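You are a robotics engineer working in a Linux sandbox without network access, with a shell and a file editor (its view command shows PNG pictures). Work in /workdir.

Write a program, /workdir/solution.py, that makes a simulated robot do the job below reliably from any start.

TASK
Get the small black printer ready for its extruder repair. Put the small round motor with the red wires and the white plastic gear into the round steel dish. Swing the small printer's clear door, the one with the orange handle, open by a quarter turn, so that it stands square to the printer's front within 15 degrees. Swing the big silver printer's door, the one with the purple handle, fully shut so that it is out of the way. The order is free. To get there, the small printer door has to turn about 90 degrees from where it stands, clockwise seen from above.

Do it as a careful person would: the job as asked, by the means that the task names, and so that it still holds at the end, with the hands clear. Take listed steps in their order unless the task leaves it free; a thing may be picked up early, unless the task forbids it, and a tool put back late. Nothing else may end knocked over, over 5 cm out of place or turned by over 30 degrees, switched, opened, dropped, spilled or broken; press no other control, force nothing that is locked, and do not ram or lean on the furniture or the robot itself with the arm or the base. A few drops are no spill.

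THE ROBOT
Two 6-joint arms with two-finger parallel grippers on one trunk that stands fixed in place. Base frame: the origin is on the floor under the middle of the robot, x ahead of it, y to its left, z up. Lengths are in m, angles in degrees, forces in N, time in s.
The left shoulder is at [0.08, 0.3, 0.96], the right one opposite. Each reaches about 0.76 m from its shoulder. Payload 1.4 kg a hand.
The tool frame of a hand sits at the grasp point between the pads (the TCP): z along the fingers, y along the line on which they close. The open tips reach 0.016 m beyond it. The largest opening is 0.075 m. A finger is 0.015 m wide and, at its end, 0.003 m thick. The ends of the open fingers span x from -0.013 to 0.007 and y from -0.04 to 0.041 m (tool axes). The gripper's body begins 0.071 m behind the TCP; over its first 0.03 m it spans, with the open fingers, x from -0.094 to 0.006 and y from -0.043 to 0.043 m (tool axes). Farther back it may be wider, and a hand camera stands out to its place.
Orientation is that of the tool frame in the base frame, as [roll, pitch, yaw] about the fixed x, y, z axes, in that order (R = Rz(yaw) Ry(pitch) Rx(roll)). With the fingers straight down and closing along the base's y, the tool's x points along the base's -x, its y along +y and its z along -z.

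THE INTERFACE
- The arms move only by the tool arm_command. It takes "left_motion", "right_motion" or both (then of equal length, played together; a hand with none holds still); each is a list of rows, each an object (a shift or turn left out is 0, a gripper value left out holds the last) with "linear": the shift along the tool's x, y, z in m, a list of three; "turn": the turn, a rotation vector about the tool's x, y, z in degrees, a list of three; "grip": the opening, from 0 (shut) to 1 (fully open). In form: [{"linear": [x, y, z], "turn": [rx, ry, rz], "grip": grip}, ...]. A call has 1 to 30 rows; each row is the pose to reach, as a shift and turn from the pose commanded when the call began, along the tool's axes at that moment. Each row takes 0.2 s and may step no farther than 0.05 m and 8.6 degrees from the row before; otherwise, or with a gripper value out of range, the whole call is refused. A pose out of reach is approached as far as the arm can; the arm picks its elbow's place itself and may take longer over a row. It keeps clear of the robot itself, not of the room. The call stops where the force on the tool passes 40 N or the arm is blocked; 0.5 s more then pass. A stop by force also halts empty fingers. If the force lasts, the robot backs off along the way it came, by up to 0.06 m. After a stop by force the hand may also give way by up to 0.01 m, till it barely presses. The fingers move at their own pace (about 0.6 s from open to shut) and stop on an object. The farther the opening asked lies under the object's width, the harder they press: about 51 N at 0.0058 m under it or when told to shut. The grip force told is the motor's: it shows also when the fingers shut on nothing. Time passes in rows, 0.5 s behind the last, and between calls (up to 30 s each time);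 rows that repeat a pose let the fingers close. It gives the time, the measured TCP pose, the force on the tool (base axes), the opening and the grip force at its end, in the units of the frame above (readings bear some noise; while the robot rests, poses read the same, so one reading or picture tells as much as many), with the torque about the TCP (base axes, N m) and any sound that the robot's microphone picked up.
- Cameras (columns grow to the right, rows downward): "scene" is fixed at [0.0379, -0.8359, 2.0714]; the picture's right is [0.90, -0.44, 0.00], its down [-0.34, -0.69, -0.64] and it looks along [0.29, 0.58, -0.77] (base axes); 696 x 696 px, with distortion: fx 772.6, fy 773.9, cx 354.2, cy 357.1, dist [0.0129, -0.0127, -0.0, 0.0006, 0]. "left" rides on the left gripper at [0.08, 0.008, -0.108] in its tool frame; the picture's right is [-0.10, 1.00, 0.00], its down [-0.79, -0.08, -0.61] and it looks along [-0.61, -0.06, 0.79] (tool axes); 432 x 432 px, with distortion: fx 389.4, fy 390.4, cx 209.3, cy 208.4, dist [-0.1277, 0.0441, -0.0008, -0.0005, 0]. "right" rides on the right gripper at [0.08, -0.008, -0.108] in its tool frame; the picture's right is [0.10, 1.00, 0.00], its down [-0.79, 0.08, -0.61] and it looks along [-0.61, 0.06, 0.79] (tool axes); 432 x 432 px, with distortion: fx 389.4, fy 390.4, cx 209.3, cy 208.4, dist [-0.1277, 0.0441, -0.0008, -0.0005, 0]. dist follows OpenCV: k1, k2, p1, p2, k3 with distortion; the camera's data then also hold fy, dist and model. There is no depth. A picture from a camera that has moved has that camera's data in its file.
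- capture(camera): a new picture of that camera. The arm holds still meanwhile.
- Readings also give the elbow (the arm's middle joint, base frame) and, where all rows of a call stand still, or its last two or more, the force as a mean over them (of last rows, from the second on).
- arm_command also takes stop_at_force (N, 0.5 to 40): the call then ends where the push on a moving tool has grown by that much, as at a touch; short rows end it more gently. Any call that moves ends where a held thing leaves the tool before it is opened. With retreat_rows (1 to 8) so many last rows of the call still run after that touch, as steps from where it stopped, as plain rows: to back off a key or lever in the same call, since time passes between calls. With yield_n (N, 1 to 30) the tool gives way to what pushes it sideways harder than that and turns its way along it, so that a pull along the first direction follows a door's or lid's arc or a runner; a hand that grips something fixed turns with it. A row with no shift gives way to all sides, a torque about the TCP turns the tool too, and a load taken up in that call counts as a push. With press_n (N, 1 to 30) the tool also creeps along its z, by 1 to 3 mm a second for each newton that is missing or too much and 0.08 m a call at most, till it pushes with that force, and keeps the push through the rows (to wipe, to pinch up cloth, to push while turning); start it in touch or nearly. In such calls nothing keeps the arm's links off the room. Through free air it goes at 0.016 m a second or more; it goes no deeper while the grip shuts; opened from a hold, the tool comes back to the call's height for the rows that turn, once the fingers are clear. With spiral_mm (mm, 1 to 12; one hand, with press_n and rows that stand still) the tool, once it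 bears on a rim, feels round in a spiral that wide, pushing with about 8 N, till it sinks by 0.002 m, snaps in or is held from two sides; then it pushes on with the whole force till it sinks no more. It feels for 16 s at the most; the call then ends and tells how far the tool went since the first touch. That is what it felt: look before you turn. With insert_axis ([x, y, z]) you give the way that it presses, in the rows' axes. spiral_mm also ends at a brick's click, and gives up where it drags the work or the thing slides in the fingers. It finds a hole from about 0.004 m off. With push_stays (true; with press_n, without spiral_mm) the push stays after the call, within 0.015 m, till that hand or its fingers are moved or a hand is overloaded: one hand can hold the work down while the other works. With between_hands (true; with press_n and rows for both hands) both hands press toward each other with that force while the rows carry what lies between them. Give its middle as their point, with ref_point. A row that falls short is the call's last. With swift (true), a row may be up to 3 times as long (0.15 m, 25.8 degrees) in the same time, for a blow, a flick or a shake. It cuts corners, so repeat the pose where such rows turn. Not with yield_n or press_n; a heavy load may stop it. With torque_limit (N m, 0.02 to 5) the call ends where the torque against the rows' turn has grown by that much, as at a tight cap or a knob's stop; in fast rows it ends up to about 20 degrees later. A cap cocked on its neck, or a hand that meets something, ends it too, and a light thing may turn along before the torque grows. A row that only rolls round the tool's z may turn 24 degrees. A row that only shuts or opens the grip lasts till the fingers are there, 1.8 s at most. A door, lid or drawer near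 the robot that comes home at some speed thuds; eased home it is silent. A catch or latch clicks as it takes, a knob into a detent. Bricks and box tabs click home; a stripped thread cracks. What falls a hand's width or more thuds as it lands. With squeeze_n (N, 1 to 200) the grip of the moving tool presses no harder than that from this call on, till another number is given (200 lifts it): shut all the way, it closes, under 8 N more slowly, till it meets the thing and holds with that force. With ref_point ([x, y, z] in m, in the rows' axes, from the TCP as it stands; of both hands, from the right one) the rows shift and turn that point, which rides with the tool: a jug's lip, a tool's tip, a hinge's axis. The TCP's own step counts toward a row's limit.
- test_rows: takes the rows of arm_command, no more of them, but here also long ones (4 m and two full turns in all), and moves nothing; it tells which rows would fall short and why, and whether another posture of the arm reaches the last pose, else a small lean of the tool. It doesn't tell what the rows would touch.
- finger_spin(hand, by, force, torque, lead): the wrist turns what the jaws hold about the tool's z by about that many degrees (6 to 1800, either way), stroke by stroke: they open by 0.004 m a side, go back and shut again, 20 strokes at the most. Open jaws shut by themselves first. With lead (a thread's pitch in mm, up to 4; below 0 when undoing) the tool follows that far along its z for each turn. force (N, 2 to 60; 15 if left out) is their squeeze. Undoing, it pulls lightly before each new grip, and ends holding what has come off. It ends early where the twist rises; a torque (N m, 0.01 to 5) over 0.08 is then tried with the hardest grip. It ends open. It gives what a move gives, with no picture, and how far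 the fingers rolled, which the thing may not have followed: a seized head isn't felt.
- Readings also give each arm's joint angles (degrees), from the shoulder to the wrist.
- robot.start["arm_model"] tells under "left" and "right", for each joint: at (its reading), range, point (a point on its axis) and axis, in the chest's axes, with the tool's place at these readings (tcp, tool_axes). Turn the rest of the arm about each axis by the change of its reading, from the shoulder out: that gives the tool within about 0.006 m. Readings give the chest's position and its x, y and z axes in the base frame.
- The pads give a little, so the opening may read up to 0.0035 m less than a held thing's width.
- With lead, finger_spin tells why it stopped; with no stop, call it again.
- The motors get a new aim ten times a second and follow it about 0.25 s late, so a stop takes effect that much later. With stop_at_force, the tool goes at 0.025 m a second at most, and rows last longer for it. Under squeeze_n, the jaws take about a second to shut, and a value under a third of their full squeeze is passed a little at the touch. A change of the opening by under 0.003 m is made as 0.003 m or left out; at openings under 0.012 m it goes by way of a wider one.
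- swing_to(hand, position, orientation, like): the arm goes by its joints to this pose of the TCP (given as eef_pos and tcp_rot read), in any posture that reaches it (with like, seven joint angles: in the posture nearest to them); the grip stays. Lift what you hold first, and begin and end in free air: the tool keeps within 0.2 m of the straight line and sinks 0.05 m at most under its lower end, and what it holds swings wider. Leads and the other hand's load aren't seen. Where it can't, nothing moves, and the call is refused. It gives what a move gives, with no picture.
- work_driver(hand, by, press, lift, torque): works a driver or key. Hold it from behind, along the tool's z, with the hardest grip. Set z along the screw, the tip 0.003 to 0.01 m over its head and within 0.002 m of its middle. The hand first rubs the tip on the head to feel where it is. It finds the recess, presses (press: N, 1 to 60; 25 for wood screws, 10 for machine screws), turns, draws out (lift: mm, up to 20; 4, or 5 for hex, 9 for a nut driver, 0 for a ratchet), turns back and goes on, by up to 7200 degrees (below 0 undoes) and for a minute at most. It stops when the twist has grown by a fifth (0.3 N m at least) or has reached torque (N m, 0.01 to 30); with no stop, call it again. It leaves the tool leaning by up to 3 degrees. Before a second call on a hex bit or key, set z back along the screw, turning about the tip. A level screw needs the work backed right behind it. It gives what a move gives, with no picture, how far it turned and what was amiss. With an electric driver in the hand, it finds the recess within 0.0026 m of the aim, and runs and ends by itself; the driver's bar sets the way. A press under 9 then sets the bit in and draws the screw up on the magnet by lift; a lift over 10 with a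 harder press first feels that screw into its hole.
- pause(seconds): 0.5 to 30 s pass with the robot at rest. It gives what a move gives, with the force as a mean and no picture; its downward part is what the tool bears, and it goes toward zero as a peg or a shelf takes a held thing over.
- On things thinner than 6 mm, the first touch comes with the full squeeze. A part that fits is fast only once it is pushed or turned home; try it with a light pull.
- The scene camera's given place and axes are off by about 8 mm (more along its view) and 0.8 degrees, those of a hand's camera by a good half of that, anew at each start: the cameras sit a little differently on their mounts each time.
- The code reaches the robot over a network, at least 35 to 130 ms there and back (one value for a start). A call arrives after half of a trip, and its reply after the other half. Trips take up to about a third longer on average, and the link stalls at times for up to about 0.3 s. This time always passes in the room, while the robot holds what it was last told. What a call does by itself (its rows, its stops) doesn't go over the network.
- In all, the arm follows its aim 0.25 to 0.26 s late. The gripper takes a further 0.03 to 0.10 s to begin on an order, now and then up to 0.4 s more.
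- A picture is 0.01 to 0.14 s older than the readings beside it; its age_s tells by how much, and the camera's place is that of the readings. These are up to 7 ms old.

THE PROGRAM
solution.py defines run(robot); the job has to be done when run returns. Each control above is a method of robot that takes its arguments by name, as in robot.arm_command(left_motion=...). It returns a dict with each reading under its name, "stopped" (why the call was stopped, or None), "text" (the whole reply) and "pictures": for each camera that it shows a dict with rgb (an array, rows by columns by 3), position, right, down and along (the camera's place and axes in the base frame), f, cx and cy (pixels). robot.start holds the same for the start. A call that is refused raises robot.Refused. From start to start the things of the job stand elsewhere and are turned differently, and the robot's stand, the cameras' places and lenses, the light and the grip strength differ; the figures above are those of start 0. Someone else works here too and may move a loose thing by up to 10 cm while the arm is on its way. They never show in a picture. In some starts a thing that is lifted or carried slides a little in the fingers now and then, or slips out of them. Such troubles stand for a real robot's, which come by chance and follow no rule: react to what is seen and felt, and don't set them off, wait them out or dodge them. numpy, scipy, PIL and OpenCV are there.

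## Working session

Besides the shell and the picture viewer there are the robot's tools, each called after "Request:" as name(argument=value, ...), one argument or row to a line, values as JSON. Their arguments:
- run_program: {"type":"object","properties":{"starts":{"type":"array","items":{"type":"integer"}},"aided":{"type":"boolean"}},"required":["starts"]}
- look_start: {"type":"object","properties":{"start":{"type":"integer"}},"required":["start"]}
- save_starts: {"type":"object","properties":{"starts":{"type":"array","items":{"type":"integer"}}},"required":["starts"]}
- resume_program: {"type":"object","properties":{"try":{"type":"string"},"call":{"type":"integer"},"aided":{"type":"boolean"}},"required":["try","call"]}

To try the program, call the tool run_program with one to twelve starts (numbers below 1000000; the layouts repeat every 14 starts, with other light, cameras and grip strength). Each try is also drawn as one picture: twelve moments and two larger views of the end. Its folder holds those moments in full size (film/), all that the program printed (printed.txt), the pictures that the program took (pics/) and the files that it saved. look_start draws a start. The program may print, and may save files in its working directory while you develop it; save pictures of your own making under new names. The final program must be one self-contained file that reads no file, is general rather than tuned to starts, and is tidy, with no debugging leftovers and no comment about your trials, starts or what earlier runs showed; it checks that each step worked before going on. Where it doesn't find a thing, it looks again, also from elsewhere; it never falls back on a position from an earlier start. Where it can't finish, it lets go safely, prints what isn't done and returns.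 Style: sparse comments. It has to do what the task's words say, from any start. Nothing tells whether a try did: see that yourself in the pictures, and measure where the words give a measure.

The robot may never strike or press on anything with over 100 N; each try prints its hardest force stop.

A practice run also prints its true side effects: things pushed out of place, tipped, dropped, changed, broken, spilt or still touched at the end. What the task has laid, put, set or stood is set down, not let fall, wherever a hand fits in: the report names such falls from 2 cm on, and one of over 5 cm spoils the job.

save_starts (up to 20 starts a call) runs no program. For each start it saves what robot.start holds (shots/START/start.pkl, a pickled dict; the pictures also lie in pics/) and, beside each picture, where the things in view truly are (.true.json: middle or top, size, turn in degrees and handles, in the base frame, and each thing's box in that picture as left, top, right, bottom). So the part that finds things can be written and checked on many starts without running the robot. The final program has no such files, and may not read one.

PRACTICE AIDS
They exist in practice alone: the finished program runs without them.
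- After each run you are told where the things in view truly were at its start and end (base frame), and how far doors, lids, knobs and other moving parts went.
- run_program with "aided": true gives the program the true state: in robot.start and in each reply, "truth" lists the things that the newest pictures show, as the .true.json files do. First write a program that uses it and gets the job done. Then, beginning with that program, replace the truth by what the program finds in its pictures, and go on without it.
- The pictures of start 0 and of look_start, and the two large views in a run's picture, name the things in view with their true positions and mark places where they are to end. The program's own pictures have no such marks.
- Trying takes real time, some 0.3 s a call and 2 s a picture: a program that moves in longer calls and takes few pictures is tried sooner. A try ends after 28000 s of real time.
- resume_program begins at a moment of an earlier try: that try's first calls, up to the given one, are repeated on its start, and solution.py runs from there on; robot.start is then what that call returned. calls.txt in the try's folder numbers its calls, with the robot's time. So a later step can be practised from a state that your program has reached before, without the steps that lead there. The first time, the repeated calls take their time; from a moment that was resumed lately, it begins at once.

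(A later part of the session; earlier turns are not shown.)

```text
truly, at the end (base frame, m): small round motor middle [0.321, 0.181, 0.771], turned -146.0 degrees; steel parts dish middle [0.32, 0.186, 0.766], turned -140.0 degrees; white gear middle [0.342, 0.16, 0.768], turned -47.0 degrees; small printer door middle [0.546, 0.312, 1.002], turned to 90.1 degrees (shut 0.0, open 115.0); big printer door middle [0.662, -0.185, 1.038], turned to 0.0 degrees (shut 0.0, open 160.0); glue stick middle [0.378, 0.463, 0.798], turned -45.0 degrees; label maker power button middle [0.533, 0.389, 0.79], slid to -0.0 (shut 0.0, open 0.002); filament end middle [0.314, 0.534, 0.752], turned -37.0 degrees; printed block middle [0.382, 0.537, 0.76], turned -45.0 degrees; printer print button middle [0.604, -0.188, 0.796], slid to -0.0 (shut 0.0, open 0.002); threaded rod middle [0.607, -0.067, 0.95], turned to -0.0 degrees (shut 0.0, open 360.0); printer heat button middle [0.619, -0.202, 0.796], slid to -0.0 (shut 0.0, open 0.002); label maker middle [0.547, 0.357, 0.775], turned -31.0 degrees; printer home button middle [0.633, -0.215, 0.796], slid to -0.0 (shut 0.0, open 0.002); printed block middle [0.325, 0.594, 0.76], turned -45.0 degrees; printer bed button middle [0.648, -0.229, 0.796], slid to -0.0 (shut 0.0, open 0.002)
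truly, parts that move: small printer door turns from 0 (shut) to 115 (open) degrees: 0 at the start, 0 to 90.1 on the way, 90.1 at the end; big printer door turns from 0 (shut) to 160 (open) degrees: 70 at the start, -0 to 70 on the way, 0 at the end; label maker print button slides from 0 (shut) to 2 (open) mm: -0 at the start, -0 to -0 on the way, -0 at the end; printer heat button slides from 0 (shut) to 2 (open) mm: -0 at the start, -0 to -0 on the way, -0 at the end; printer home button slides from 0 (shut) to 2 (open) mm: -0 at the start, -0 to -0 on the way, -0 at the end; printer bed button slides from 0 (shut) to 2 (open) mm: -0 at the start, -0 to -0 on the way, -0 at the end; printer light button slides from 0 (shut) to 2 (open) mm: -0 at the start, -0 to -0 on the way, -0 at the end; threaded rod turns from 0 (shut) to 360 (open) degrees: -0 at the start, -0 to -0 on the way, -0 at the end

start 73: the program ran to its end; ended at 266 s after 189 calls; force stops 0; side effects: none; picture: runs/021_start73/film.png
truly, at the start (base frame, m): small round motor middle [0.412, 0.025, 0.76], turned -149.0 degrees; steel parts dish middle [0.291, 0.151, 0.766], turned 84.0 degrees; white gear middle [0.328, 0.332, 0.757], turned 127.0 degrees; small printer door middle [0.762, 0.21, 1.002], turned to 0.0 degrees (shut 0.0, open 115.0); big printer door middle [0.682, -0.485, 1.038], turned to 70.0 degrees (shut 0.0, open 160.0); glue stick middle [0.414, 0.357, 0.798], turned -45.0 degrees; large brass insert middle [0.417, 0.431, 0.772], slid to 0.0 (shut 0.0, open 0.006); printed block middle [0.417, 0.431, 0.76], turned -45.0 degrees; filament end middle [0.349, 0.428, 0.752], turned -37.0 degrees; label maker power button middle [0.569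, 0.283, 0.79], slid to -0.0 (shut 0.0, open 0.002); label maker middle [0.582, 0.251, 0.775], turned -31.0 degrees; printed block middle [0.361, 0.488, 0.76], turned -45.0 degrees; label maker print button middle [0.617, 0.254, 0.79], slid to -0.0 (shut 0.0, open 0.002); printer print button middle [0.64, -0.294, 0.796], slid to -0.0 (shut 0.0, open 0.002); printer heat button middle [0.654, -0.308, 0.796], slid to -0.0 (shut 0.0, open 0.002); brass standoff middle [0.536, -0.105, 0.752], turned -113.0 degrees
truly, at the end (base frame, m): small round motor middle [0.295, 0.151, 0.771], turned -155.0 degrees; steel parts dish middle [0.291, 0.151, 0.766], turned 84.0 degrees; white gear middle [0.302, 0.138, 0.768], turned 100.0 degrees; small printer door middle [0.58, 0.208, 1.002], turned to 91.1 degrees (shut 0.0, open 115.0); big printer door middle [0.697, -0.291, 1.038], turned to 0.0 degrees (shut 0.0, open 160.0); glue stick middle [0.414, 0.357, 0.798], turned -45.0 degrees; filament end middle [0.349, 0.428, 0.752], turned -37.0 degrees; printed block middle [0.417, 0.431, 0.76], turned -45.0 degrees; printed block middle [0.361, 0.488, 0.76], turned -45.0 degrees; press handle middle [0.312, 0.637, 0.954], slid to -0.0 (shut 0.0, open 0.058); label maker power button middle [0.569, 0.283, 0.79], slid to -0.0 (shut 0.0, open 0.002); threaded rod middle [0.643, -0.173, 0.95], turned to -0.0 degrees (shut 0.0, open 360.0); failed print middle [0.426, 0.55, 0.756], turned -70.0 degrees; pliers middle [0.218, 0.542, 0.758], turned -41.0 degrees; label maker middle [0.582, 0.251, 0.775], turned -31.0 degrees; label maker print button middle [0.617, 0.254, 0.79], slid to -0.0 (shut 0.0, open 0.002)
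truly, parts that move: small printer door turns from 0 (shut) to 115 (open) degrees: 0 at the start, 0 to 91.1 on the way, 91.1 at the end; big printer door turns from 0 (shut) to 160 (open) degrees: 70 at the start, -0 to 70.5 on the way, 0 at the end; large brass insert slides from 0 (shut) to 6 (open) mm: 0 at the start, 0 to 0 on the way, 0 at the end; label maker power button slides from 0 (shut) to 2 (open) mm: -0 at the start, -0 to -0 on the way, -0 at the end; label maker print button slides from 0 (shut) to 2 (open) mm: -0 at the start, -0 to -0 on the way, -0 at the end; printer print button slides from 0 (shut) to 2 (open) mm: -0 at the start, -0 to -0 on the way, -0 at the end; printer heat button slides from 0 (shut) to 2 (open) mm: -0 at the start, -0 to -0 on the way, -0 at the end; press handle slides from 0 (shut) to 58 (open) mm: -0 at the start, -0 to -0 on the way, -0 at the end

start 74: the program ran to its end; ended at 247 s after 176 calls; force stops 0; side effects: none; picture: runs/021_start74/film.png
truly, at the start (base frame, m): small round motor middle [0.442, 0.106, 0.76], turned 3.0 degrees; steel parts dish middle [0.354, 0.197, 0.766], turned -51.0 degrees; white gear middle [0.232, 0.322, 0.757], turned -158.0 degrees; small printer door middle [0.762, 0.281, 1.002], turned to 0.0 degrees (shut 0.0, open 115.0); big printer door middle [0.682, -0.415, 1.038], turned to 70.0 degrees (shut 0.0, open 160.0); glue stick middle [0.414, 0.428, 0.798], turned -45.0 degrees; label maker power button middle [0.569, 0.354, 0.79], slid to -0.0 (shut 0.0, open 0.002); label maker middle [0.582, 0.322, 0.775], turned -31.0 degrees; printed block middle [0.417, 0.502, 0.76], turned -45.0 degrees; label maker print button middle [0.617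, 0.325, 0.79], slid to -0.0 (shut 0.0, open 0.002); steel drive gear middle [0.586, 0.171, 0.754], turned -15.0 degrees; printer print button middle [0.64, -0.223, 0.796], slid to -0.0 (shut 0.0, open 0.002); printer heat button middle [0.654, -0.237, 0.796], slid to -0.0 (shut 0.0, open 0.002); purple spacer middle [0.62, 0.17, 0.753], turned -3.0 degrees; printed block middle [0.361, 0.559, 0.76], turned -45.0 degrees; printer home button middle [0.669, -0.251, 0.796], slid to -0.0 (shut 0.0, open 0.002)
truly, at the end (base frame, m): small round motor middle [0.348, 0.202, 0.771], turned 3.0 degrees; steel parts dish middle [0.354, 0.197, 0.766], turned -51.0 degrees; white gear middle [0.349, 0.23, 0.768], turned 104.0 degrees; small printer door middle [0.583, 0.275, 1.002], turned to 89.1 degrees (shut 0.0, open 115.0); big printer door middle [0.697, -0.22, 1.038], turned to 0.0 degrees (shut 0.0, open 160.0); glue stick middle [0.414, 0.428, 0.798], turned -45.0 degrees; printed block middle [0.417, 0.502, 0.76], turned -45.0 degrees; label maker power button middle [0.569, 0.354, 0.79], slid to -0.0 (shut 0.0, open 0.002); printed block middle [0.361, 0.559, 0.76], turned -45.0 degrees; label maker middle [0.582, 0.322, 0.775], turned -31.0 degrees; label maker print button middle [0.617, 0.325, 0.79], slid to -0.0 (shut 0.0, open 0.002); press handle middle [0.312, 0.708, 0.954], slid to -0.0 (shut 0.0, open 0.058); threaded rod middle [0.643, -0.102, 0.95], turned to -0.0 degrees (shut 0.0, open 360.0); printer print button middle [0.64, -0.223, 0.796], slid to -0.0 (shut 0.0, open 0.002); pliers middle [0.218, 0.612, 0.758], turned -41.0 degrees; failed print middle [0.426, 0.621, 0.756], turned -70.0 degrees
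truly, parts that move: small printer door turns from 0 (shut) to 115 (open) degrees: 0 at the start, 0 to 89.1 on the way, 89.1 at the end; big printer door turns from 0 (shut) to 160 (open) degrees: 70 at the start, -0 to 70.3 on the way, 0 at the end; label maker power button slides from 0 (shut) to 2 (open) mm: -0 at the start, -0 to -0 on the way, -0 at the end; label maker print button slides from 0 (shut) to 2 (open) mm: -0 at the start, -0 to -0 on the way, -0 at the end; printer print button slides from 0 (shut) to 2 (open) mm: -0 at the start, -0 to -0 on the way, -0 at the end; printer heat button slides from 0 (shut) to 2 (open) mm: -0 at the start, -0 to -0 on the way, -0 at the end; printer home button slides from 0 (shut) to 2 (open) mm: -0 at the start, -0 to -0 on the way, -0 at the end; press handle slides from 0 (shut) to 58 (open) mm: -0 at the start, -0 to -0 on the way, -0 at the end

start 75: the program ran to its end; ended at 246 s after 174 calls; force stops 0; side effects: none; picture: runs/021_start75/film.png
truly, at the start (base frame, m): small round motor middle [0.464, 0.023, 0.76], turned 85.0 degrees; steel parts dish middle [0.308, 0.176, 0.766], turned 156.0 degrees; white gear middle [0.297, 0.4, 0.757], turned 134.0 degrees; small printer door middle [0.762, 0.21, 1.002], turned to 0.0 degrees (shut 0.0, open 115.0); big printer door middle [0.682, -0.485, 1.038], turned to 70.0 degrees (shut 0.0, open 160.0); glue stick middle [0.414, 0.357, 0.798], turned -45.0 degrees; large brass insert middle [0.417, 0.431, 0.772], slid to 0.0 (shut 0.0, open 0.006); printed block middle [0.417, 0.431, 0.76], turned -45.0 degrees; filament end middle [0.349, 0.428, 0.752], turned -37.0 degrees; label maker power button middle [0.569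, 0.283, 0.79], slid to -0.0 (shut 0.0, open 0.002); label maker middle [0.582, 0.251, 0.775], turned -31.0 degrees; printed block middle [0.361, 0.488, 0.76], turned -45.0 degrees; label maker print button middle [0.617, 0.254, 0.79], slid to -0.0 (shut 0.0, open 0.002); printer print button middle [0.64, -0.294, 0.796], slid to -0.0 (shut 0.0, open 0.002); brass standoff middle [0.536, -0.105, 0.752], turned -113.0 degrees; printer heat button middle [0.654, -0.308, 0.796], slid to -0.0 (shut 0.0, open 0.002)
truly, at the end (base frame, m): small round motor middle [0.303, 0.173, 0.771], turned 78.0 degrees; steel parts dish middle [0.305, 0.177, 0.766], turned 154.0 degrees; white gear middle [0.284, 0.179, 0.768], turned 26.0 degrees; small printer door middle [0.58, 0.208, 1.002], turned to 91.2 degrees (shut 0.0, open 115.0); big printer door middle [0.697, -0.291, 1.038], turned to 0.0 degrees (shut 0.0, open 160.0); glue stick middle [0.414, 0.357, 0.798], turned -45.0 degrees; printed block middle [0.417, 0.431, 0.76], turned -45.0 degrees; printed block middle [0.361, 0.488, 0.76], turned -45.0 degrees; press handle middle [0.312, 0.637, 0.954], slid to -0.0 (shut 0.0, open 0.058); threaded rod middle [0.643, -0.173, 0.95], turned to -0.0 degrees (shut 0.0, open 360.0); pliers middle [0.218, 0.542, 0.758], turned -41.0 degrees; failed print middle [0.426, 0.55, 0.756], turned -70.0 degrees; printer print button middle [0.64, -0.294, 0.796], slid to -0.0 (shut 0.0, open 0.002); printer heat button middle [0.654, -0.308, 0.796], slid to -0.0 (shut 0.0, open 0.002); brass standoff middle [0.536, -0.105, 0.752], turned -113.0 degrees; iron's lead middle [0.315, 0.702, 0.972]
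truly, parts that move: small printer door turns from 0 (shut) to 115 (open) degrees: 0 at the start, 0 to 91.2 on the way, 91.2 at the end; big printer door turns from 0 (shut) to 160 (open) degrees: 70 at the start, -0 to 71.2 on the way, 0 at the end; large brass insert slides from 0 (shut) to 6 (open) mm: 0 at the start, 0 to 0 on the way, 0 at the end; label maker power button slides from 0 (shut) to 2 (open) mm: -0 at the start, -0 to -0 on the way, -0 at the end; label maker print button slides from 0 (shut) to 2 (open) mm: -0 at the start, -0 to -0 on the way, -0 at the end; printer print button slides from 0 (shut) to 2 (open) mm: -0 at the start, -0 to -0 on the way, -0 at the end; printer heat button slides from 0 (shut) to 2 (open) mm: -0 at the start, -0 to -0 on the way, -0 at the end; press handle slides from 0 (shut) to 58 (open) mm: -0 at the start, -0 to -0 on the way, -0 at the end

start 76: the program ran to its end; ended at 247 s after 174 calls; force stops 0; side effects: none; picture: runs/021_start76/film.png
truly, at the start (base frame, m): small round motor middle [0.433, 0.189, 0.76], turned 118.0 degrees; steel parts dish middle [0.317, 0.26, 0.766], turned 39.0 degrees; white gear middle [0.378, 0.431, 0.757], turned 13.0 degrees; small printer door middle [0.762, 0.352, 1.002], turned to 0.0 degrees (shut 0.0, open 115.0); big printer door middle [0.682, -0.344, 1.038], turned to 70.0 degrees (shut 0.0, open 160.0); glue stick middle [0.414, 0.499, 0.798], turned -45.0 degrees; label maker power button middle [0.569, 0.425, 0.79], slid to -0.0 (shut 0.0, open 0.002); steel drive gear middle [0.586, 0.241, 0.754], turned -15.0 degrees; steel pin middle [0.582, 0.208, 0.751], turned -55.0 degrees; steel pin middle [0.59, 0.221, 0.751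], turned -25.0 degrees; 12 mm screw middle [0.524, 0.137, 0.752], turned -163.0 degrees; label maker middle [0.582, 0.393, 0.775], turned -31.0 degrees; steel pin middle [0.59, 0.214, 0.751], turned -31.0 degrees; label maker print button middle [0.617, 0.395, 0.79], slid to -0.0 (shut 0.0, open 0.002); 6 mm screw middle [0.534, 0.126, 0.752], turned 36.0 degrees; 3 mm screw middle [0.517, 0.112, 0.752], turned 36.0 degrees
truly, at the end (base frame, m): small round motor middle [0.315, 0.257, 0.771], turned 139.0 degrees; steel parts dish middle [0.317, 0.26, 0.766], turned 39.0 degrees; white gear middle [0.308, 0.229, 0.768], turned -108.0 degrees; small printer door middle [0.582, 0.347, 1.002], turned to 89.8 degrees (shut 0.0, open 115.0); big printer door middle [0.697, -0.149, 1.038], turned to 0.0 degrees (shut 0.0, open 160.0); glue stick middle [0.414, 0.499, 0.798], turned -45.0 degrees; label maker power button middle [0.569, 0.425, 0.79], slid to -0.0 (shut 0.0, open 0.002); filament end middle [0.349, 0.569, 0.752], turned -37.0 degrees; large brass insert middle [0.417, 0.573, 0.772], slid to 0.0 (shut 0.0, open 0.006); printed block middle [0.417, 0.573, 0.76], turned -45.0 degrees; label maker middle [0.582, 0.393, 0.775], turned -31.0 degrees; label maker print button middle [0.617, 0.395, 0.79], slid to -0.0 (shut 0.0, open 0.002); large brass insert middle [0.361, 0.629, 0.772], slid to 0.0 (shut 0.0, open 0.006); printed block middle [0.361, 0.629, 0.76], turned -45.0 degrees; printer print button middle [0.64, -0.153, 0.796], slid to -0.0 (shut 0.0, open 0.002); 34 mm screw middle [0.55, 0.147, 0.752], turned 96.0 degrees
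truly, parts that move: small printer door turns from 0 (shut) to 115 (open) degrees: 0 at the start, 0 to 89.8 on the way, 89.8 at the end; big printer door turns from 0 (shut) to 160 (open) degrees: 70 at the start, 0 to 70.7 on the way, 0 at the end; label maker power button slides from 0 (shut) to 2 (open) mm: -0 at the start, -0 to -0 on the way, -0 at the end; label maker print button slides from 0 (shut) to 2 (open) mm: -0 at the start, -0 to -0 on the way, -0 at the end; large brass insert slides from 0 (shut) to 6 (open) mm: 0 at the start, 0 to 0 on the way, 0 at the end; printer home button slides from 0 (shut) to 2 (open) mm: -0 at the start, -0 to -0 on the way, -0 at the end; printer bed button slides from 0 (shut) to 2 (open) mm: -0 at the start, -0 to -0 on the way, -0 at the end; printer light button slides from 0 (shut) to 2 (open) mm: -0 at the start, -0 to -0 on the way, -0 at the end

start 77: the program ran to its end; ended at 260 s after 175 calls; force stops 0; side effects: none; picture: runs/021_start77/film.png
truly, at the start (base frame, m): small round motor middle [0.465, 0.047, 0.76], turned -146.0 degrees; steel parts dish middle [0.375, 0.127, 0.766], turned -135.0 degrees; white gear middle [0.401, 0.263, 0.757], turned -33.0 degrees; small printer door middle [0.762, 0.21, 1.002], turned to 0.0 degrees (shut 0.0, open 115.0); big printer door middle [0.682, -0.485, 1.038], turned to 70.0 degrees (shut 0.0, open 160.0); glue stick middle [0.414, 0.357, 0.798], turned -45.0 degrees; large brass insert middle [0.417, 0.431, 0.772], slid to 0.0 (shut 0.0, open 0.006); printed block middle [0.417, 0.431, 0.76], turned -45.0 degrees; filament end middle [0.349, 0.428, 0.752], turned -37.0 degrees; label maker power button middle [0.569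, 0.283, 0.79], slid to -0.0 (shut 0.0, open 0.002); label maker middle [0.582, 0.251, 0.775], turned -31.0 degrees; printed block middle [0.361, 0.488, 0.76], turned -45.0 degrees; label maker print button middle [0.617, 0.254, 0.79], slid to -0.0 (shut 0.0, open 0.002); printer print button middle [0.64, -0.294, 0.796], slid to -0.0 (shut 0.0, open 0.002); printer heat button middle [0.654, -0.308, 0.796], slid to -0.0 (shut 0.0, open 0.002); brass standoff middle [0.536, -0.105, 0.752], turned -113.0 degrees
truly, at the end (base frame, m): small round motor middle [0.38, 0.126, 0.771], turned -147.0 degrees; steel parts dish middle [0.375, 0.127, 0.766], turned -135.0 degrees; white gear middle [0.397, 0.103, 0.768], turned -35.0 degrees; small printer door middle [0.579, 0.209, 1.002], turned to 91.7 degrees (shut 0.0, open 115.0); big printer door middle [0.697, -0.291, 1.038], turned to 0.0 degrees (shut 0.0, open 160.0); glue stick middle [0.414, 0.357, 0.798], turned -45.0 degrees; filament end middle [0.349, 0.428, 0.752], turned -37.0 degrees; printed block middle [0.417, 0.431, 0.76], turned -45.0 degrees; printed block middle [0.361, 0.488, 0.76], turned -45.0 degrees; press handle middle [0.312, 0.637, 0.954], slid to -0.0 (shut 0.0, open 0.058); threaded rod middle [0.643, -0.173, 0.95], turned to -0.0 degrees (shut 0.0, open 360.0); pliers middle [0.218, 0.542, 0.758], turned -41.0 degrees; label maker power button middle [0.569, 0.283, 0.79], slid to -0.0 (shut 0.0, open 0.002); failed print middle [0.426, 0.55, 0.756], turned -70.0 degrees; iron's lead middle [0.315, 0.702, 0.972]; printer print button middle [0.64, -0.294, 0.796], slid to -0.0 (shut 0.0, open 0.002)
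truly, parts that move: small printer door turns from 0 (shut) to 115 (open) degrees: 0 at the start, 0 to 91.7 on the way, 91.7 at the end; big printer door turns from 0 (shut) to 160 (open) degrees: 70 at the start, -0 to 70.4 on the way, 0 at the end; large brass insert slides from 0 (shut) to 6 (open) mm: 0 at the start, 0 to 0 on the way, 0 at the end; label maker power button slides from 0 (shut) to 2 (open) mm: -0 at the start, -0 to -0 on the way, -0 at the end; label maker print button slides from 0 (shut) to 2 (open) mm: -0 at the start, -0 to -0 on the way, -0 at the end; printer print button slides from 0 (shut) to 2 (open) mm: -0 at the start, -0 to -0 on the way, -0 at the end; printer heat button slides from 0 (shut) to 2 (open) mm: -0 at the start, -0 to -0 on the way, -0 at the end; press handle slides from 0 (shut) to 58 (open) mm: -0 at the start, -0 to -0 on the way, -0 at the end
```

```bash
cd /workdir; for d in runs/021_*; do echo "$(basename $d): printed=[$(cat $d/printed.txt 2>/dev/null)] pics=$(ls $d/pics/*.png | wc -l)"; done; ls runs/021_start66; head -5 runs/021_start66/calls.txt | cut -c1-200; grep -il 'stop\|left the tool\|thud' runs/021_*/calls.txt; cut -c1-110 runs/021_start66/calls.txt | sed -n 14,110p
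```

```text
021_start66: printed=[] pics=42
021_start67: printed=[] pics=36
021_start68: printed=[] pics=36
021_start69: printed=[] pics=38
021_start70: printed=[] pics=36
021_start71: printed=[] pics=36
021_start72: printed=[] pics=36
021_start73: printed=[] pics=39
021_start74: printed=[] pics=36
021_start75: printed=[] pics=36
021_start76: printed=[] pics=36
021_start77: printed=[] pics=36
calls.txt
film
film.png
pics
printed.txt
solution.py
1 1.9 s arm_command
2 1.9 s capture
3 4.1 s arm_command
4 4.2 s capture
5 6.6 s arm_command
14 36.2 s arm_command
15 37.4 s arm_command
16 37.4 s capture
17 38.6 s arm_command
18 38.7 s capture
19 39.9 s arm_command
20 40.9 s arm_command
21 42.6 s arm_command
22 44.9 s test_rows
23 46.9 s arm_command
24 47.8 s arm_command
25 49.0 s arm_command
26 50.1 s arm_command
27 51.1 s arm_command
28 52.5 s arm_command
29 52.5 s test_rows
30 52.6 s test_rows
31 52.7 s test_rows
32 54.6 s arm_command
33 54.7 s capture
34 56.7 s arm_command
35 56.7 s capture
36 58.7 s arm_command
37 58.8 s capture
38 88.8 s test_rows
39 91.0 s arm_command
40 92.2 s arm_command
41 92.2 s capture
42 93.4 s arm_command
43 93.5 s capture
44 94.7 s arm_command
45 95.7 s arm_command
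46 97.6 s arm_command
47 100.1 s test_rows
48 101.5 s arm_command
49 102.2 s arm_command
50 103.8 s arm_command
51 103.9 s capture
52 105.1 s arm_command
53 106.0 s arm_command
54 107.0 s arm_command
55 108.2 s arm_command
56 109.3 s arm_command
57 110.5 s arm_command
58 111.7 s arm_command
59 111.8 s test_rows
60 111.8 s test_rows
61 111.9 s test_rows
62 113.9 s arm_command
63 113.9 s capture
64 115.9 s arm_command
65 116.0 s capture
66 118.0 s arm_command
67 118.1 s capture
68 123.5 s test_rows
69 126.4 s arm_command
70 127.6 s arm_command
71 127.7 s capture
72 128.7 s arm_command
73 128.8 s capture
74 129.9 s arm_command
75 130.8 s arm_command
76 133.2 s arm_command
77 136.0 s test_rows
78 137.2 s arm_command
79 137.9 s arm_command
80 142.1 s arm_command
81 142.2 s capture
82 143.4 s arm_command
83 144.4 s arm_command
84 145.1 s arm_command
85 146.3 s arm_command
86 147.7 s arm_command
87 148.8 s arm_command
88 150.0 s arm_command
89 150.1 s test_rows
90 150.1 s test_rows
91 150.2 s test_rows
92 152.8 s arm_command
93 155.3 s arm_command
94 155.4 s capture
95 157.5 s arm_command
96 157.5 s capture
97 159.5 s arm_command
98 159.6 s capture
99 160.3 s test_rows
100 160.4 s test_rows
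101 160.5 s test_rows
102 163.4 s arm_command
103 163.5 s capture
104 165.5 s arm_command
105 165.5 s capture
106 167.5 s arm_command
107 167.6 s capture
108 172.7 s arm_command
109 174.9 s arm_command
110 174.9 s capture
```

View /workdir/runs/021_start66/film.png

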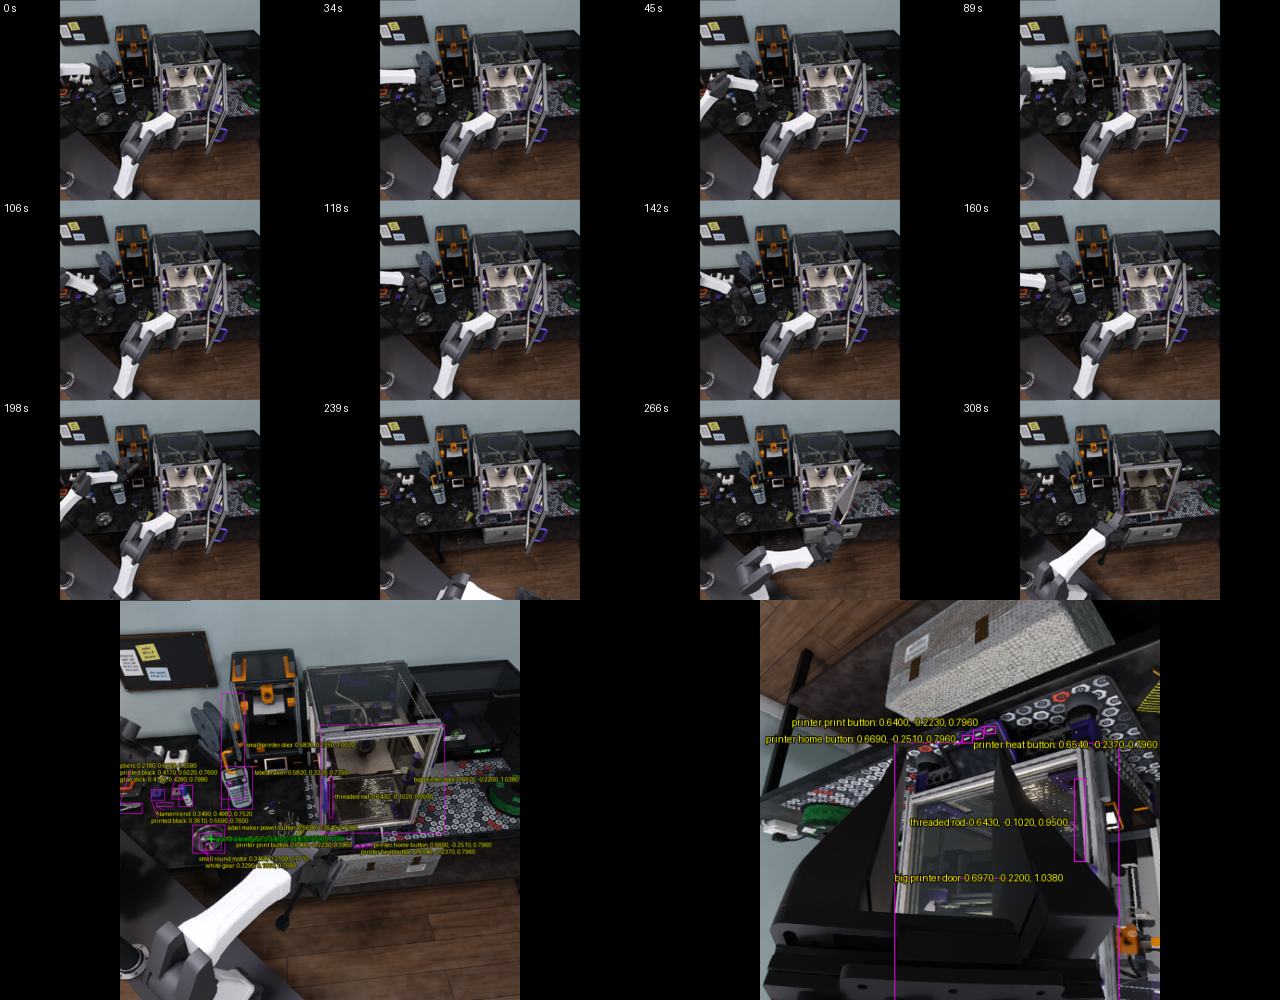

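```bash
cd /workdir && for s in 67 69 73; do echo "$s: $(awk '{printf "%s", substr($4,1,1)}' runs/021_start$s/calls.txt | cut -c1-110)"; done; echo "66: $(awk '{printf "%s", substr($4,1,1)}' runs/021_start66/calls.txt | cut -c1-110)"; ls runs/021_start66/pics | grep png | tr '\n' ' '; python3 - <<'E'
import glob
from PIL import Image, ImageDraw
rows=[]
W=200
im=Image.new('RGB',(W*8,W*4))
for r,(s,a) in enumerate([(66,6),(69,6),(73,6),(73,14)]):
    f=[p for p in sorted(glob.glob(f'runs/021_start{s}/pics/*_left.png')) if '/000_' not in p]
    for k,p in enumerate(f[a:a+8]):
        t=Image.open(p).convert('RGB').resize((W,W)); ImageDraw.Draw(t).text((2,2),f'{s} {p[-12:-9]}',fill=(255,255,0)); im.paste(t,(k*W,r*W))
im.save('tmp/a.png')
E
```

```text
67: acacacacacactaacacaaataaacaaaaaaatttacacactaacacaaataaacaaaaaaatttacacactttacacacaacacacactacaaaaaaaaaaaaaatac
69: acacacacacactaacacaaataaacaaaaaaatttacacactaaacacaaataaacaaaaaaatttacacactttacacacaacacacactactacaaaaaaaaaaaaa
73: acacacacacactaacactaaaactaaacacaaataaacaaaaaaatttaacacactaacacaaataaacaaaaaaatttacacactttacacacaacacacactacaaa
66: acacacacacactaacacaaataaaaaatttacacactaacacaaataaacaaaaaaatttacacactaacacaaataaacaaaaaaatttaacacactttacacacaac
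000_left.png 000_right.png 000_scene.png 002_left.png 004_left.png 007_left.png 009_left.png 011_left.png 014_left.png 019_left.png 021_left.png 039_left.png 042_left.png 044_left.png 049_left.png 051_left.png 061_left.png 075_left.png 077_left.png 080_left.png 085_left.png 087_left.png 097_left.png 111_left.png 113_left.png 116_left.png 121_left.png 123_left.png 125_left.png 129_left.png 131_left.png 133_left.png 135_left.png 139_left.png 142_left.png 163_left.png 168_right.png 170_right.png 172_right.png 174_right.png 178_right.png 231_right.png 
```

View /workdir/tmp/a.png

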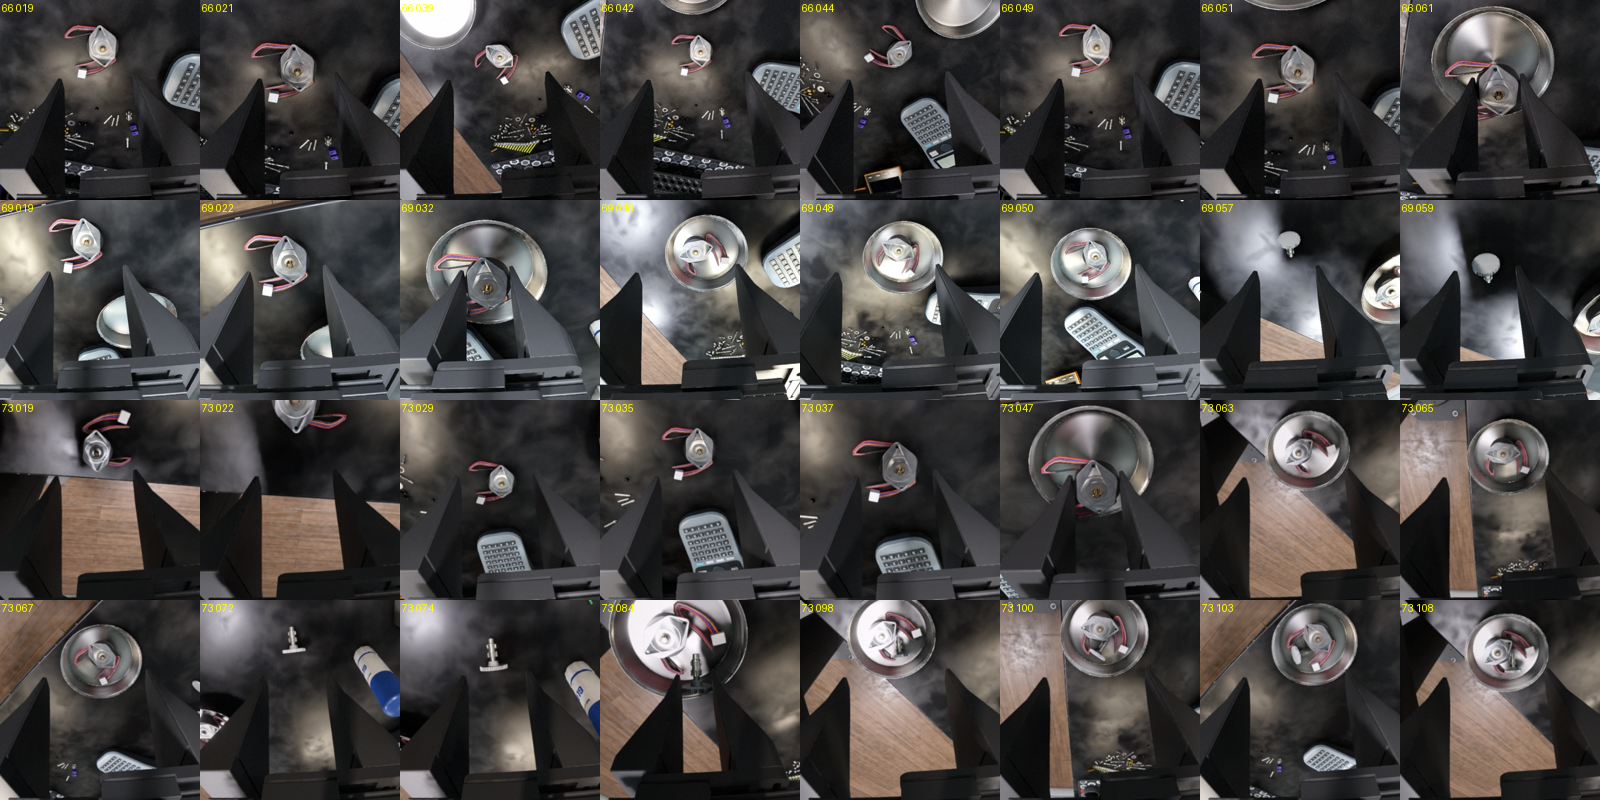

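Request:
run_program(
  starts=[78,79,80,81,82,83,84,85,86,87,88,89],
)

```text
start 78: the program ran to its end; ended at 250 s after 174 calls; force stops 0; side effects: none; picture: runs/022_start78/film.png
truly, at the start (base frame, m): small round motor middle [0.421, 0.071, 0.76], turned 91.0 degrees; steel parts dish middle [0.322, 0.238, 0.766], turned 156.0 degrees; white gear middle [0.223, 0.344, 0.757], turned 115.0 degrees; small printer door middle [0.762, 0.281, 1.002], turned to 0.0 degrees (shut 0.0, open 115.0); big printer door middle [0.682, -0.415, 1.038], turned to 70.0 degrees (shut 0.0, open 160.0); glue stick middle [0.414, 0.428, 0.798], turned -45.0 degrees; label maker power button middle [0.569, 0.354, 0.79], slid to -0.0 (shut 0.0, open 0.002); label maker middle [0.582, 0.322, 0.775], turned -31.0 degrees; printed block middle [0.417, 0.502, 0.76], turned -45.0 degrees; label maker print button middle [0.617, 0.325, 0.79], slid to -0.0 (shut 0.0, open 0.002); printer print button middle [0.64, -0.223, 0.796], slid to -0.0 (shut 0.0, open 0.002); printer heat button middle [0.654, -0.237, 0.796], slid to -0.0 (shut 0.0, open 0.002); printer home button middle [0.669, -0.251, 0.796], slid to -0.0 (shut 0.0, open 0.002); printed block middle [0.361, 0.559, 0.76], turned -45.0 degrees; printer bed button middle [0.683, -0.264, 0.796], slid to -0.0 (shut 0.0, open 0.002); 34 mm screw middle [0.55, 0.076, 0.752], turned 96.0 degrees
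truly, at the end (base frame, m): small round motor middle [0.318, 0.237, 0.771], turned 72.0 degrees; steel parts dish middle [0.322, 0.238, 0.766], turned 156.0 degrees; white gear middle [0.291, 0.238, 0.768], turned -167.0 degrees; small printer door middle [0.583, 0.276, 1.002], turned to 89.5 degrees (shut 0.0, open 115.0); big printer door middle [0.697, -0.22, 1.038], turned to 0.0 degrees (shut 0.0, open 160.0); glue stick middle [0.414, 0.428, 0.798], turned -45.0 degrees; printed block middle [0.417, 0.502, 0.76], turned -45.0 degrees; printed block middle [0.361, 0.559, 0.76], turned -45.0 degrees; threaded rod middle [0.643, -0.102, 0.95], turned to -0.0 degrees (shut 0.0, open 360.0); printer print button middle [0.64, -0.223, 0.796], slid to -0.0 (shut 0.0, open 0.002); label maker middle [0.582, 0.322, 0.775], turned -31.0 degrees; printer heat button middle [0.654, -0.237, 0.796], slid to -0.0 (shut 0.0, open 0.002); label maker print button middle [0.617, 0.325, 0.79], slid to -0.0 (shut 0.0, open 0.002); press handle middle [0.312, 0.708, 0.954], slid to -0.0 (shut 0.0, open 0.058); printer home button middle [0.669, -0.251, 0.796], slid to -0.0 (shut 0.0, open 0.002); printer bed button middle [0.683, -0.264, 0.796], slid to -0.0 (shut 0.0, open 0.002)
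truly, parts that move: small printer door turns from 0 (shut) to 115 (open) degrees: 0 at the start, 0 to 89.5 on the way, 89.5 at the end; big printer door turns from 0 (shut) to 160 (open) degrees: 70 at the start, -0 to 70.8 on the way, 0 at the end; label maker power button slides from 0 (shut) to 2 (open) mm: -0 at the start, -0 to -0 on the way, -0 at the end; label maker print button slides from 0 (shut) to 2 (open) mm: -0 at the start, -0 to -0 on the way, -0 at the end; printer print button slides from 0 (shut) to 2 (open) mm: -0 at the start, -0 to -0 on the way, -0 at the end; printer heat button slides from 0 (shut) to 2 (open) mm: -0 at the start, -0 to -0 on the way, -0 at the end; printer home button slides from 0 (shut) to 2 (open) mm: -0 at the start, -0 to -0 on the way, -0 at the end; printer bed button slides from 0 (shut) to 2 (open) mm: -0 at the start, -0 to -0 on the way, -0 at the end

start 79: the program ran to its end; ended at 294 s after 174 calls; force stops 0; side effects: none; picture: runs/022_start79/film.png
truly, at the start (base frame, m): small round motor middle [0.38, 0.113, 0.76], turned 141.0 degrees; steel parts dish middle [0.354, 0.24, 0.766], turned -45.0 degrees; white gear middle [0.283, 0.353, 0.757], turned 169.0 degrees; small printer door middle [0.691, 0.281, 1.002], turned to 0.0 degrees (shut 0.0, open 115.0); big printer door middle [0.611, -0.415, 1.038], turned to 70.0 degrees (shut 0.0, open 160.0); label maker power button middle [0.498, 0.354, 0.79], slid to -0.0 (shut 0.0, open 0.002); glue stick middle [0.343, 0.428, 0.798], turned -45.0 degrees; label maker middle [0.511, 0.322, 0.775], turned -31.0 degrees; label maker print button middle [0.547, 0.325, 0.79], slid to -0.0 (shut 0.0, open 0.002); printer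 print button middle [0.569, -0.223, 0.796], slid to -0.0 (shut 0.0, open 0.002); printer heat button middle [0.583, -0.237, 0.796], slid to -0.0 (shut 0.0, open 0.002); steel drive gear middle [0.515, 0.171, 0.754], turned -15.0 degrees; printer home button middle [0.598, -0.251, 0.796], slid to -0.0 (shut 0.0, open 0.002); 6 mm screw middle [0.484, 0.13, 0.752], turned -9.0 degrees; printer bed button middle [0.613, -0.264, 0.796], slid to -0.0 (shut 0.0, open 0.002); steel pin middle [0.519, 0.151, 0.751], turned -25.0 degrees
truly, at the end (base frame, m): small round motor middle [0.35, 0.237, 0.771], turned 121.0 degrees; steel parts dish middle [0.353, 0.24, 0.766], turned -45.0 degrees; white gear middle [0.325, 0.223, 0.768], turned -130.0 degrees; small printer door middle [0.508, 0.279, 1.002], turned to 91.7 degrees (shut 0.0, open 115.0); big printer door middle [0.627, -0.22, 1.038], turned to 0.0 degrees (shut 0.0, open 160.0); glue stick middle [0.343, 0.428, 0.798], turned -45.0 degrees; label maker power button middle [0.498, 0.354, 0.79], slid to -0.0 (shut 0.0, open 0.002); filament end middle [0.278, 0.498, 0.752], turned -37.0 degrees; threaded rod middle [0.572, -0.102, 0.95], turned to -0.0 degrees (shut 0.0, open 360.0); printer print button middle [0.569, -0.223, 0.796], slid to -0.0 (shut 0.0, open 0.002); printer heat button middle [0.583, -0.237, 0.796], slid to -0.0 (shut 0.0, open 0.002); label maker middle [0.511, 0.322, 0.775], turned -31.0 degrees; label maker print button middle [0.547, 0.325, 0.79], slid to -0.0 (shut 0.0, open 0.002); printer home button middle [0.598, -0.251, 0.796], slid to -0.0 (shut 0.0, open 0.002); printed block middle [0.29, 0.559, 0.76], turned -45.0 degrees; printer bed button middle [0.613, -0.264, 0.796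], slid to -0.0 (shut 0.0, open 0.002)
truly, parts that move: small printer door turns from 0 (shut) to 115 (open) degrees: 0 at the start, 0 to 91.7 on the way, 91.7 at the end; big printer door turns from 0 (shut) to 160 (open) degrees: 70 at the start, -0 to 70.7 on the way, 0 at the end; label maker power button slides from 0 (shut) to 2 (open) mm: -0 at the start, -0 to -0 on the way, -0 at the end; label maker print button slides from 0 (shut) to 2 (open) mm: -0 at the start, -0 to -0 on the way, -0 at the end; printer print button slides from 0 (shut) to 2 (open) mm: -0 at the start, -0 to -0 on the way, -0 at the end; printer heat button slides from 0 (shut) to 2 (open) mm: -0 at the start, -0 to -0 on the way, -0 at the end; printer home button slides from 0 (shut) to 2 (open) mm: -0 at the start, -0 to -0 on the way, -0 at the end; printer bed button slides from 0 (shut) to 2 (open) mm: -0 at the start, -0 to -0 on the way, -0 at the end

start 80: the program ran to its end; ended at 258 s after 176 calls; force stops 0; side effects: none; picture: runs/022_start80/film.png
truly, at the start (base frame, m): small round motor middle [0.467, 0.16, 0.76], turned 145.0 degrees; steel parts dish middle [0.346, 0.214, 0.766], turned -139.0 degrees; white gear middle [0.362, 0.364, 0.757], turned 127.0 degrees; small printer door middle [0.762, 0.281, 1.002], turned to 0.0 degrees (shut 0.0, open 115.0); big printer door middle [0.682, -0.415, 1.038], turned to 70.0 degrees (shut 0.0, open 160.0); glue stick middle [0.414, 0.428, 0.798], turned -45.0 degrees; label maker power button middle [0.569, 0.354, 0.79], slid to -0.0 (shut 0.0, open 0.002); label maker middle [0.582, 0.322, 0.775], turned -31.0 degrees; printed block middle [0.417, 0.502, 0.76], turned -45.0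 degrees; label maker print button middle [0.617, 0.325, 0.79], slid to -0.0 (shut 0.0, open 0.002); filament end middle [0.349, 0.498, 0.752], turned -37.0 degrees; printer print button middle [0.64, -0.223, 0.796], slid to -0.0 (shut 0.0, open 0.002); printer heat button middle [0.654, -0.237, 0.796], slid to -0.0 (shut 0.0, open 0.002); printed block middle [0.361, 0.559, 0.76], turned -45.0 degrees; printer home button middle [0.669, -0.251, 0.796], slid to -0.0 (shut 0.0, open 0.002); printer bed button middle [0.683, -0.264, 0.796], slid to -0.0 (shut 0.0, open 0.002)
truly, at the end (base frame, m): small round motor middle [0.344, 0.209, 0.771], turned 143.0 degrees; steel parts dish middle [0.346, 0.214, 0.766], turned -138.0 degrees; white gear middle [0.332, 0.185, 0.768], turned -120.0 degrees; small printer door middle [0.584, 0.275, 1.002], turned to 88.8 degrees (shut 0.0, open 115.0); big printer door middle [0.697, -0.22, 1.038], turned to 0.0 degrees (shut 0.0, open 160.0); glue stick middle [0.414, 0.428, 0.798], turned -45.0 degrees; filament end middle [0.349, 0.498, 0.752], turned -37.0 degrees; printed block middle [0.417, 0.502, 0.76], turned -45.0 degrees; printed block middle [0.361, 0.559, 0.76], turned -45.0 degrees; label maker power button middle [0.569, 0.354, 0.79], slid to -0.0 (shut 0.0, open 0.002); threaded rod middle [0.643, -0.102, 0.95], turned to -0.0 degrees (shut 0.0, open 360.0); printer print button middle [0.64, -0.223, 0.796], slid to -0.0 (shut 0.0, open 0.002); printer heat button middle [0.654, -0.237, 0.796], slid to -0.0 (shut 0.0, open 0.002); label maker middle [0.582, 0.322, 0.775], turned -31.0 degrees; pliers middle [0.218, 0.612, 0.758], turned -41.0 degrees; printer home button middle [0.669, -0.251, 0.796], slid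 to -0.0 (shut 0.0, open 0.002)
truly, parts that move: small printer door turns from 0 (shut) to 115 (open) degrees: 0 at the start, 0 to 88.8 on the way, 88.8 at the end; big printer door turns from 0 (shut) to 160 (open) degrees: 70 at the start, -0 to 70.3 on the way, 0 at the end; label maker power button slides from 0 (shut) to 2 (open) mm: -0 at the start, -0 to -0 on the way, -0 at the end; label maker print button slides from 0 (shut) to 2 (open) mm: -0 at the start, -0 to -0 on the way, -0 at the end; printer print button slides from 0 (shut) to 2 (open) mm: -0 at the start, -0 to -0 on the way, -0 at the end; printer heat button slides from 0 (shut) to 2 (open) mm: -0 at the start, -0 to -0 on the way, -0 at the end; printer home button slides from 0 (shut) to 2 (open) mm: -0 at the start, -0 to -0 on the way, -0 at the end; printer bed button slides from 0 (shut) to 2 (open) mm: -0 at the start, -0 to -0 on the way, -0 at the end

start 81: the program ran to its end; ended at 264 s after 187 calls; force stops 0; side effects: none; picture: runs/022_start81/film.png
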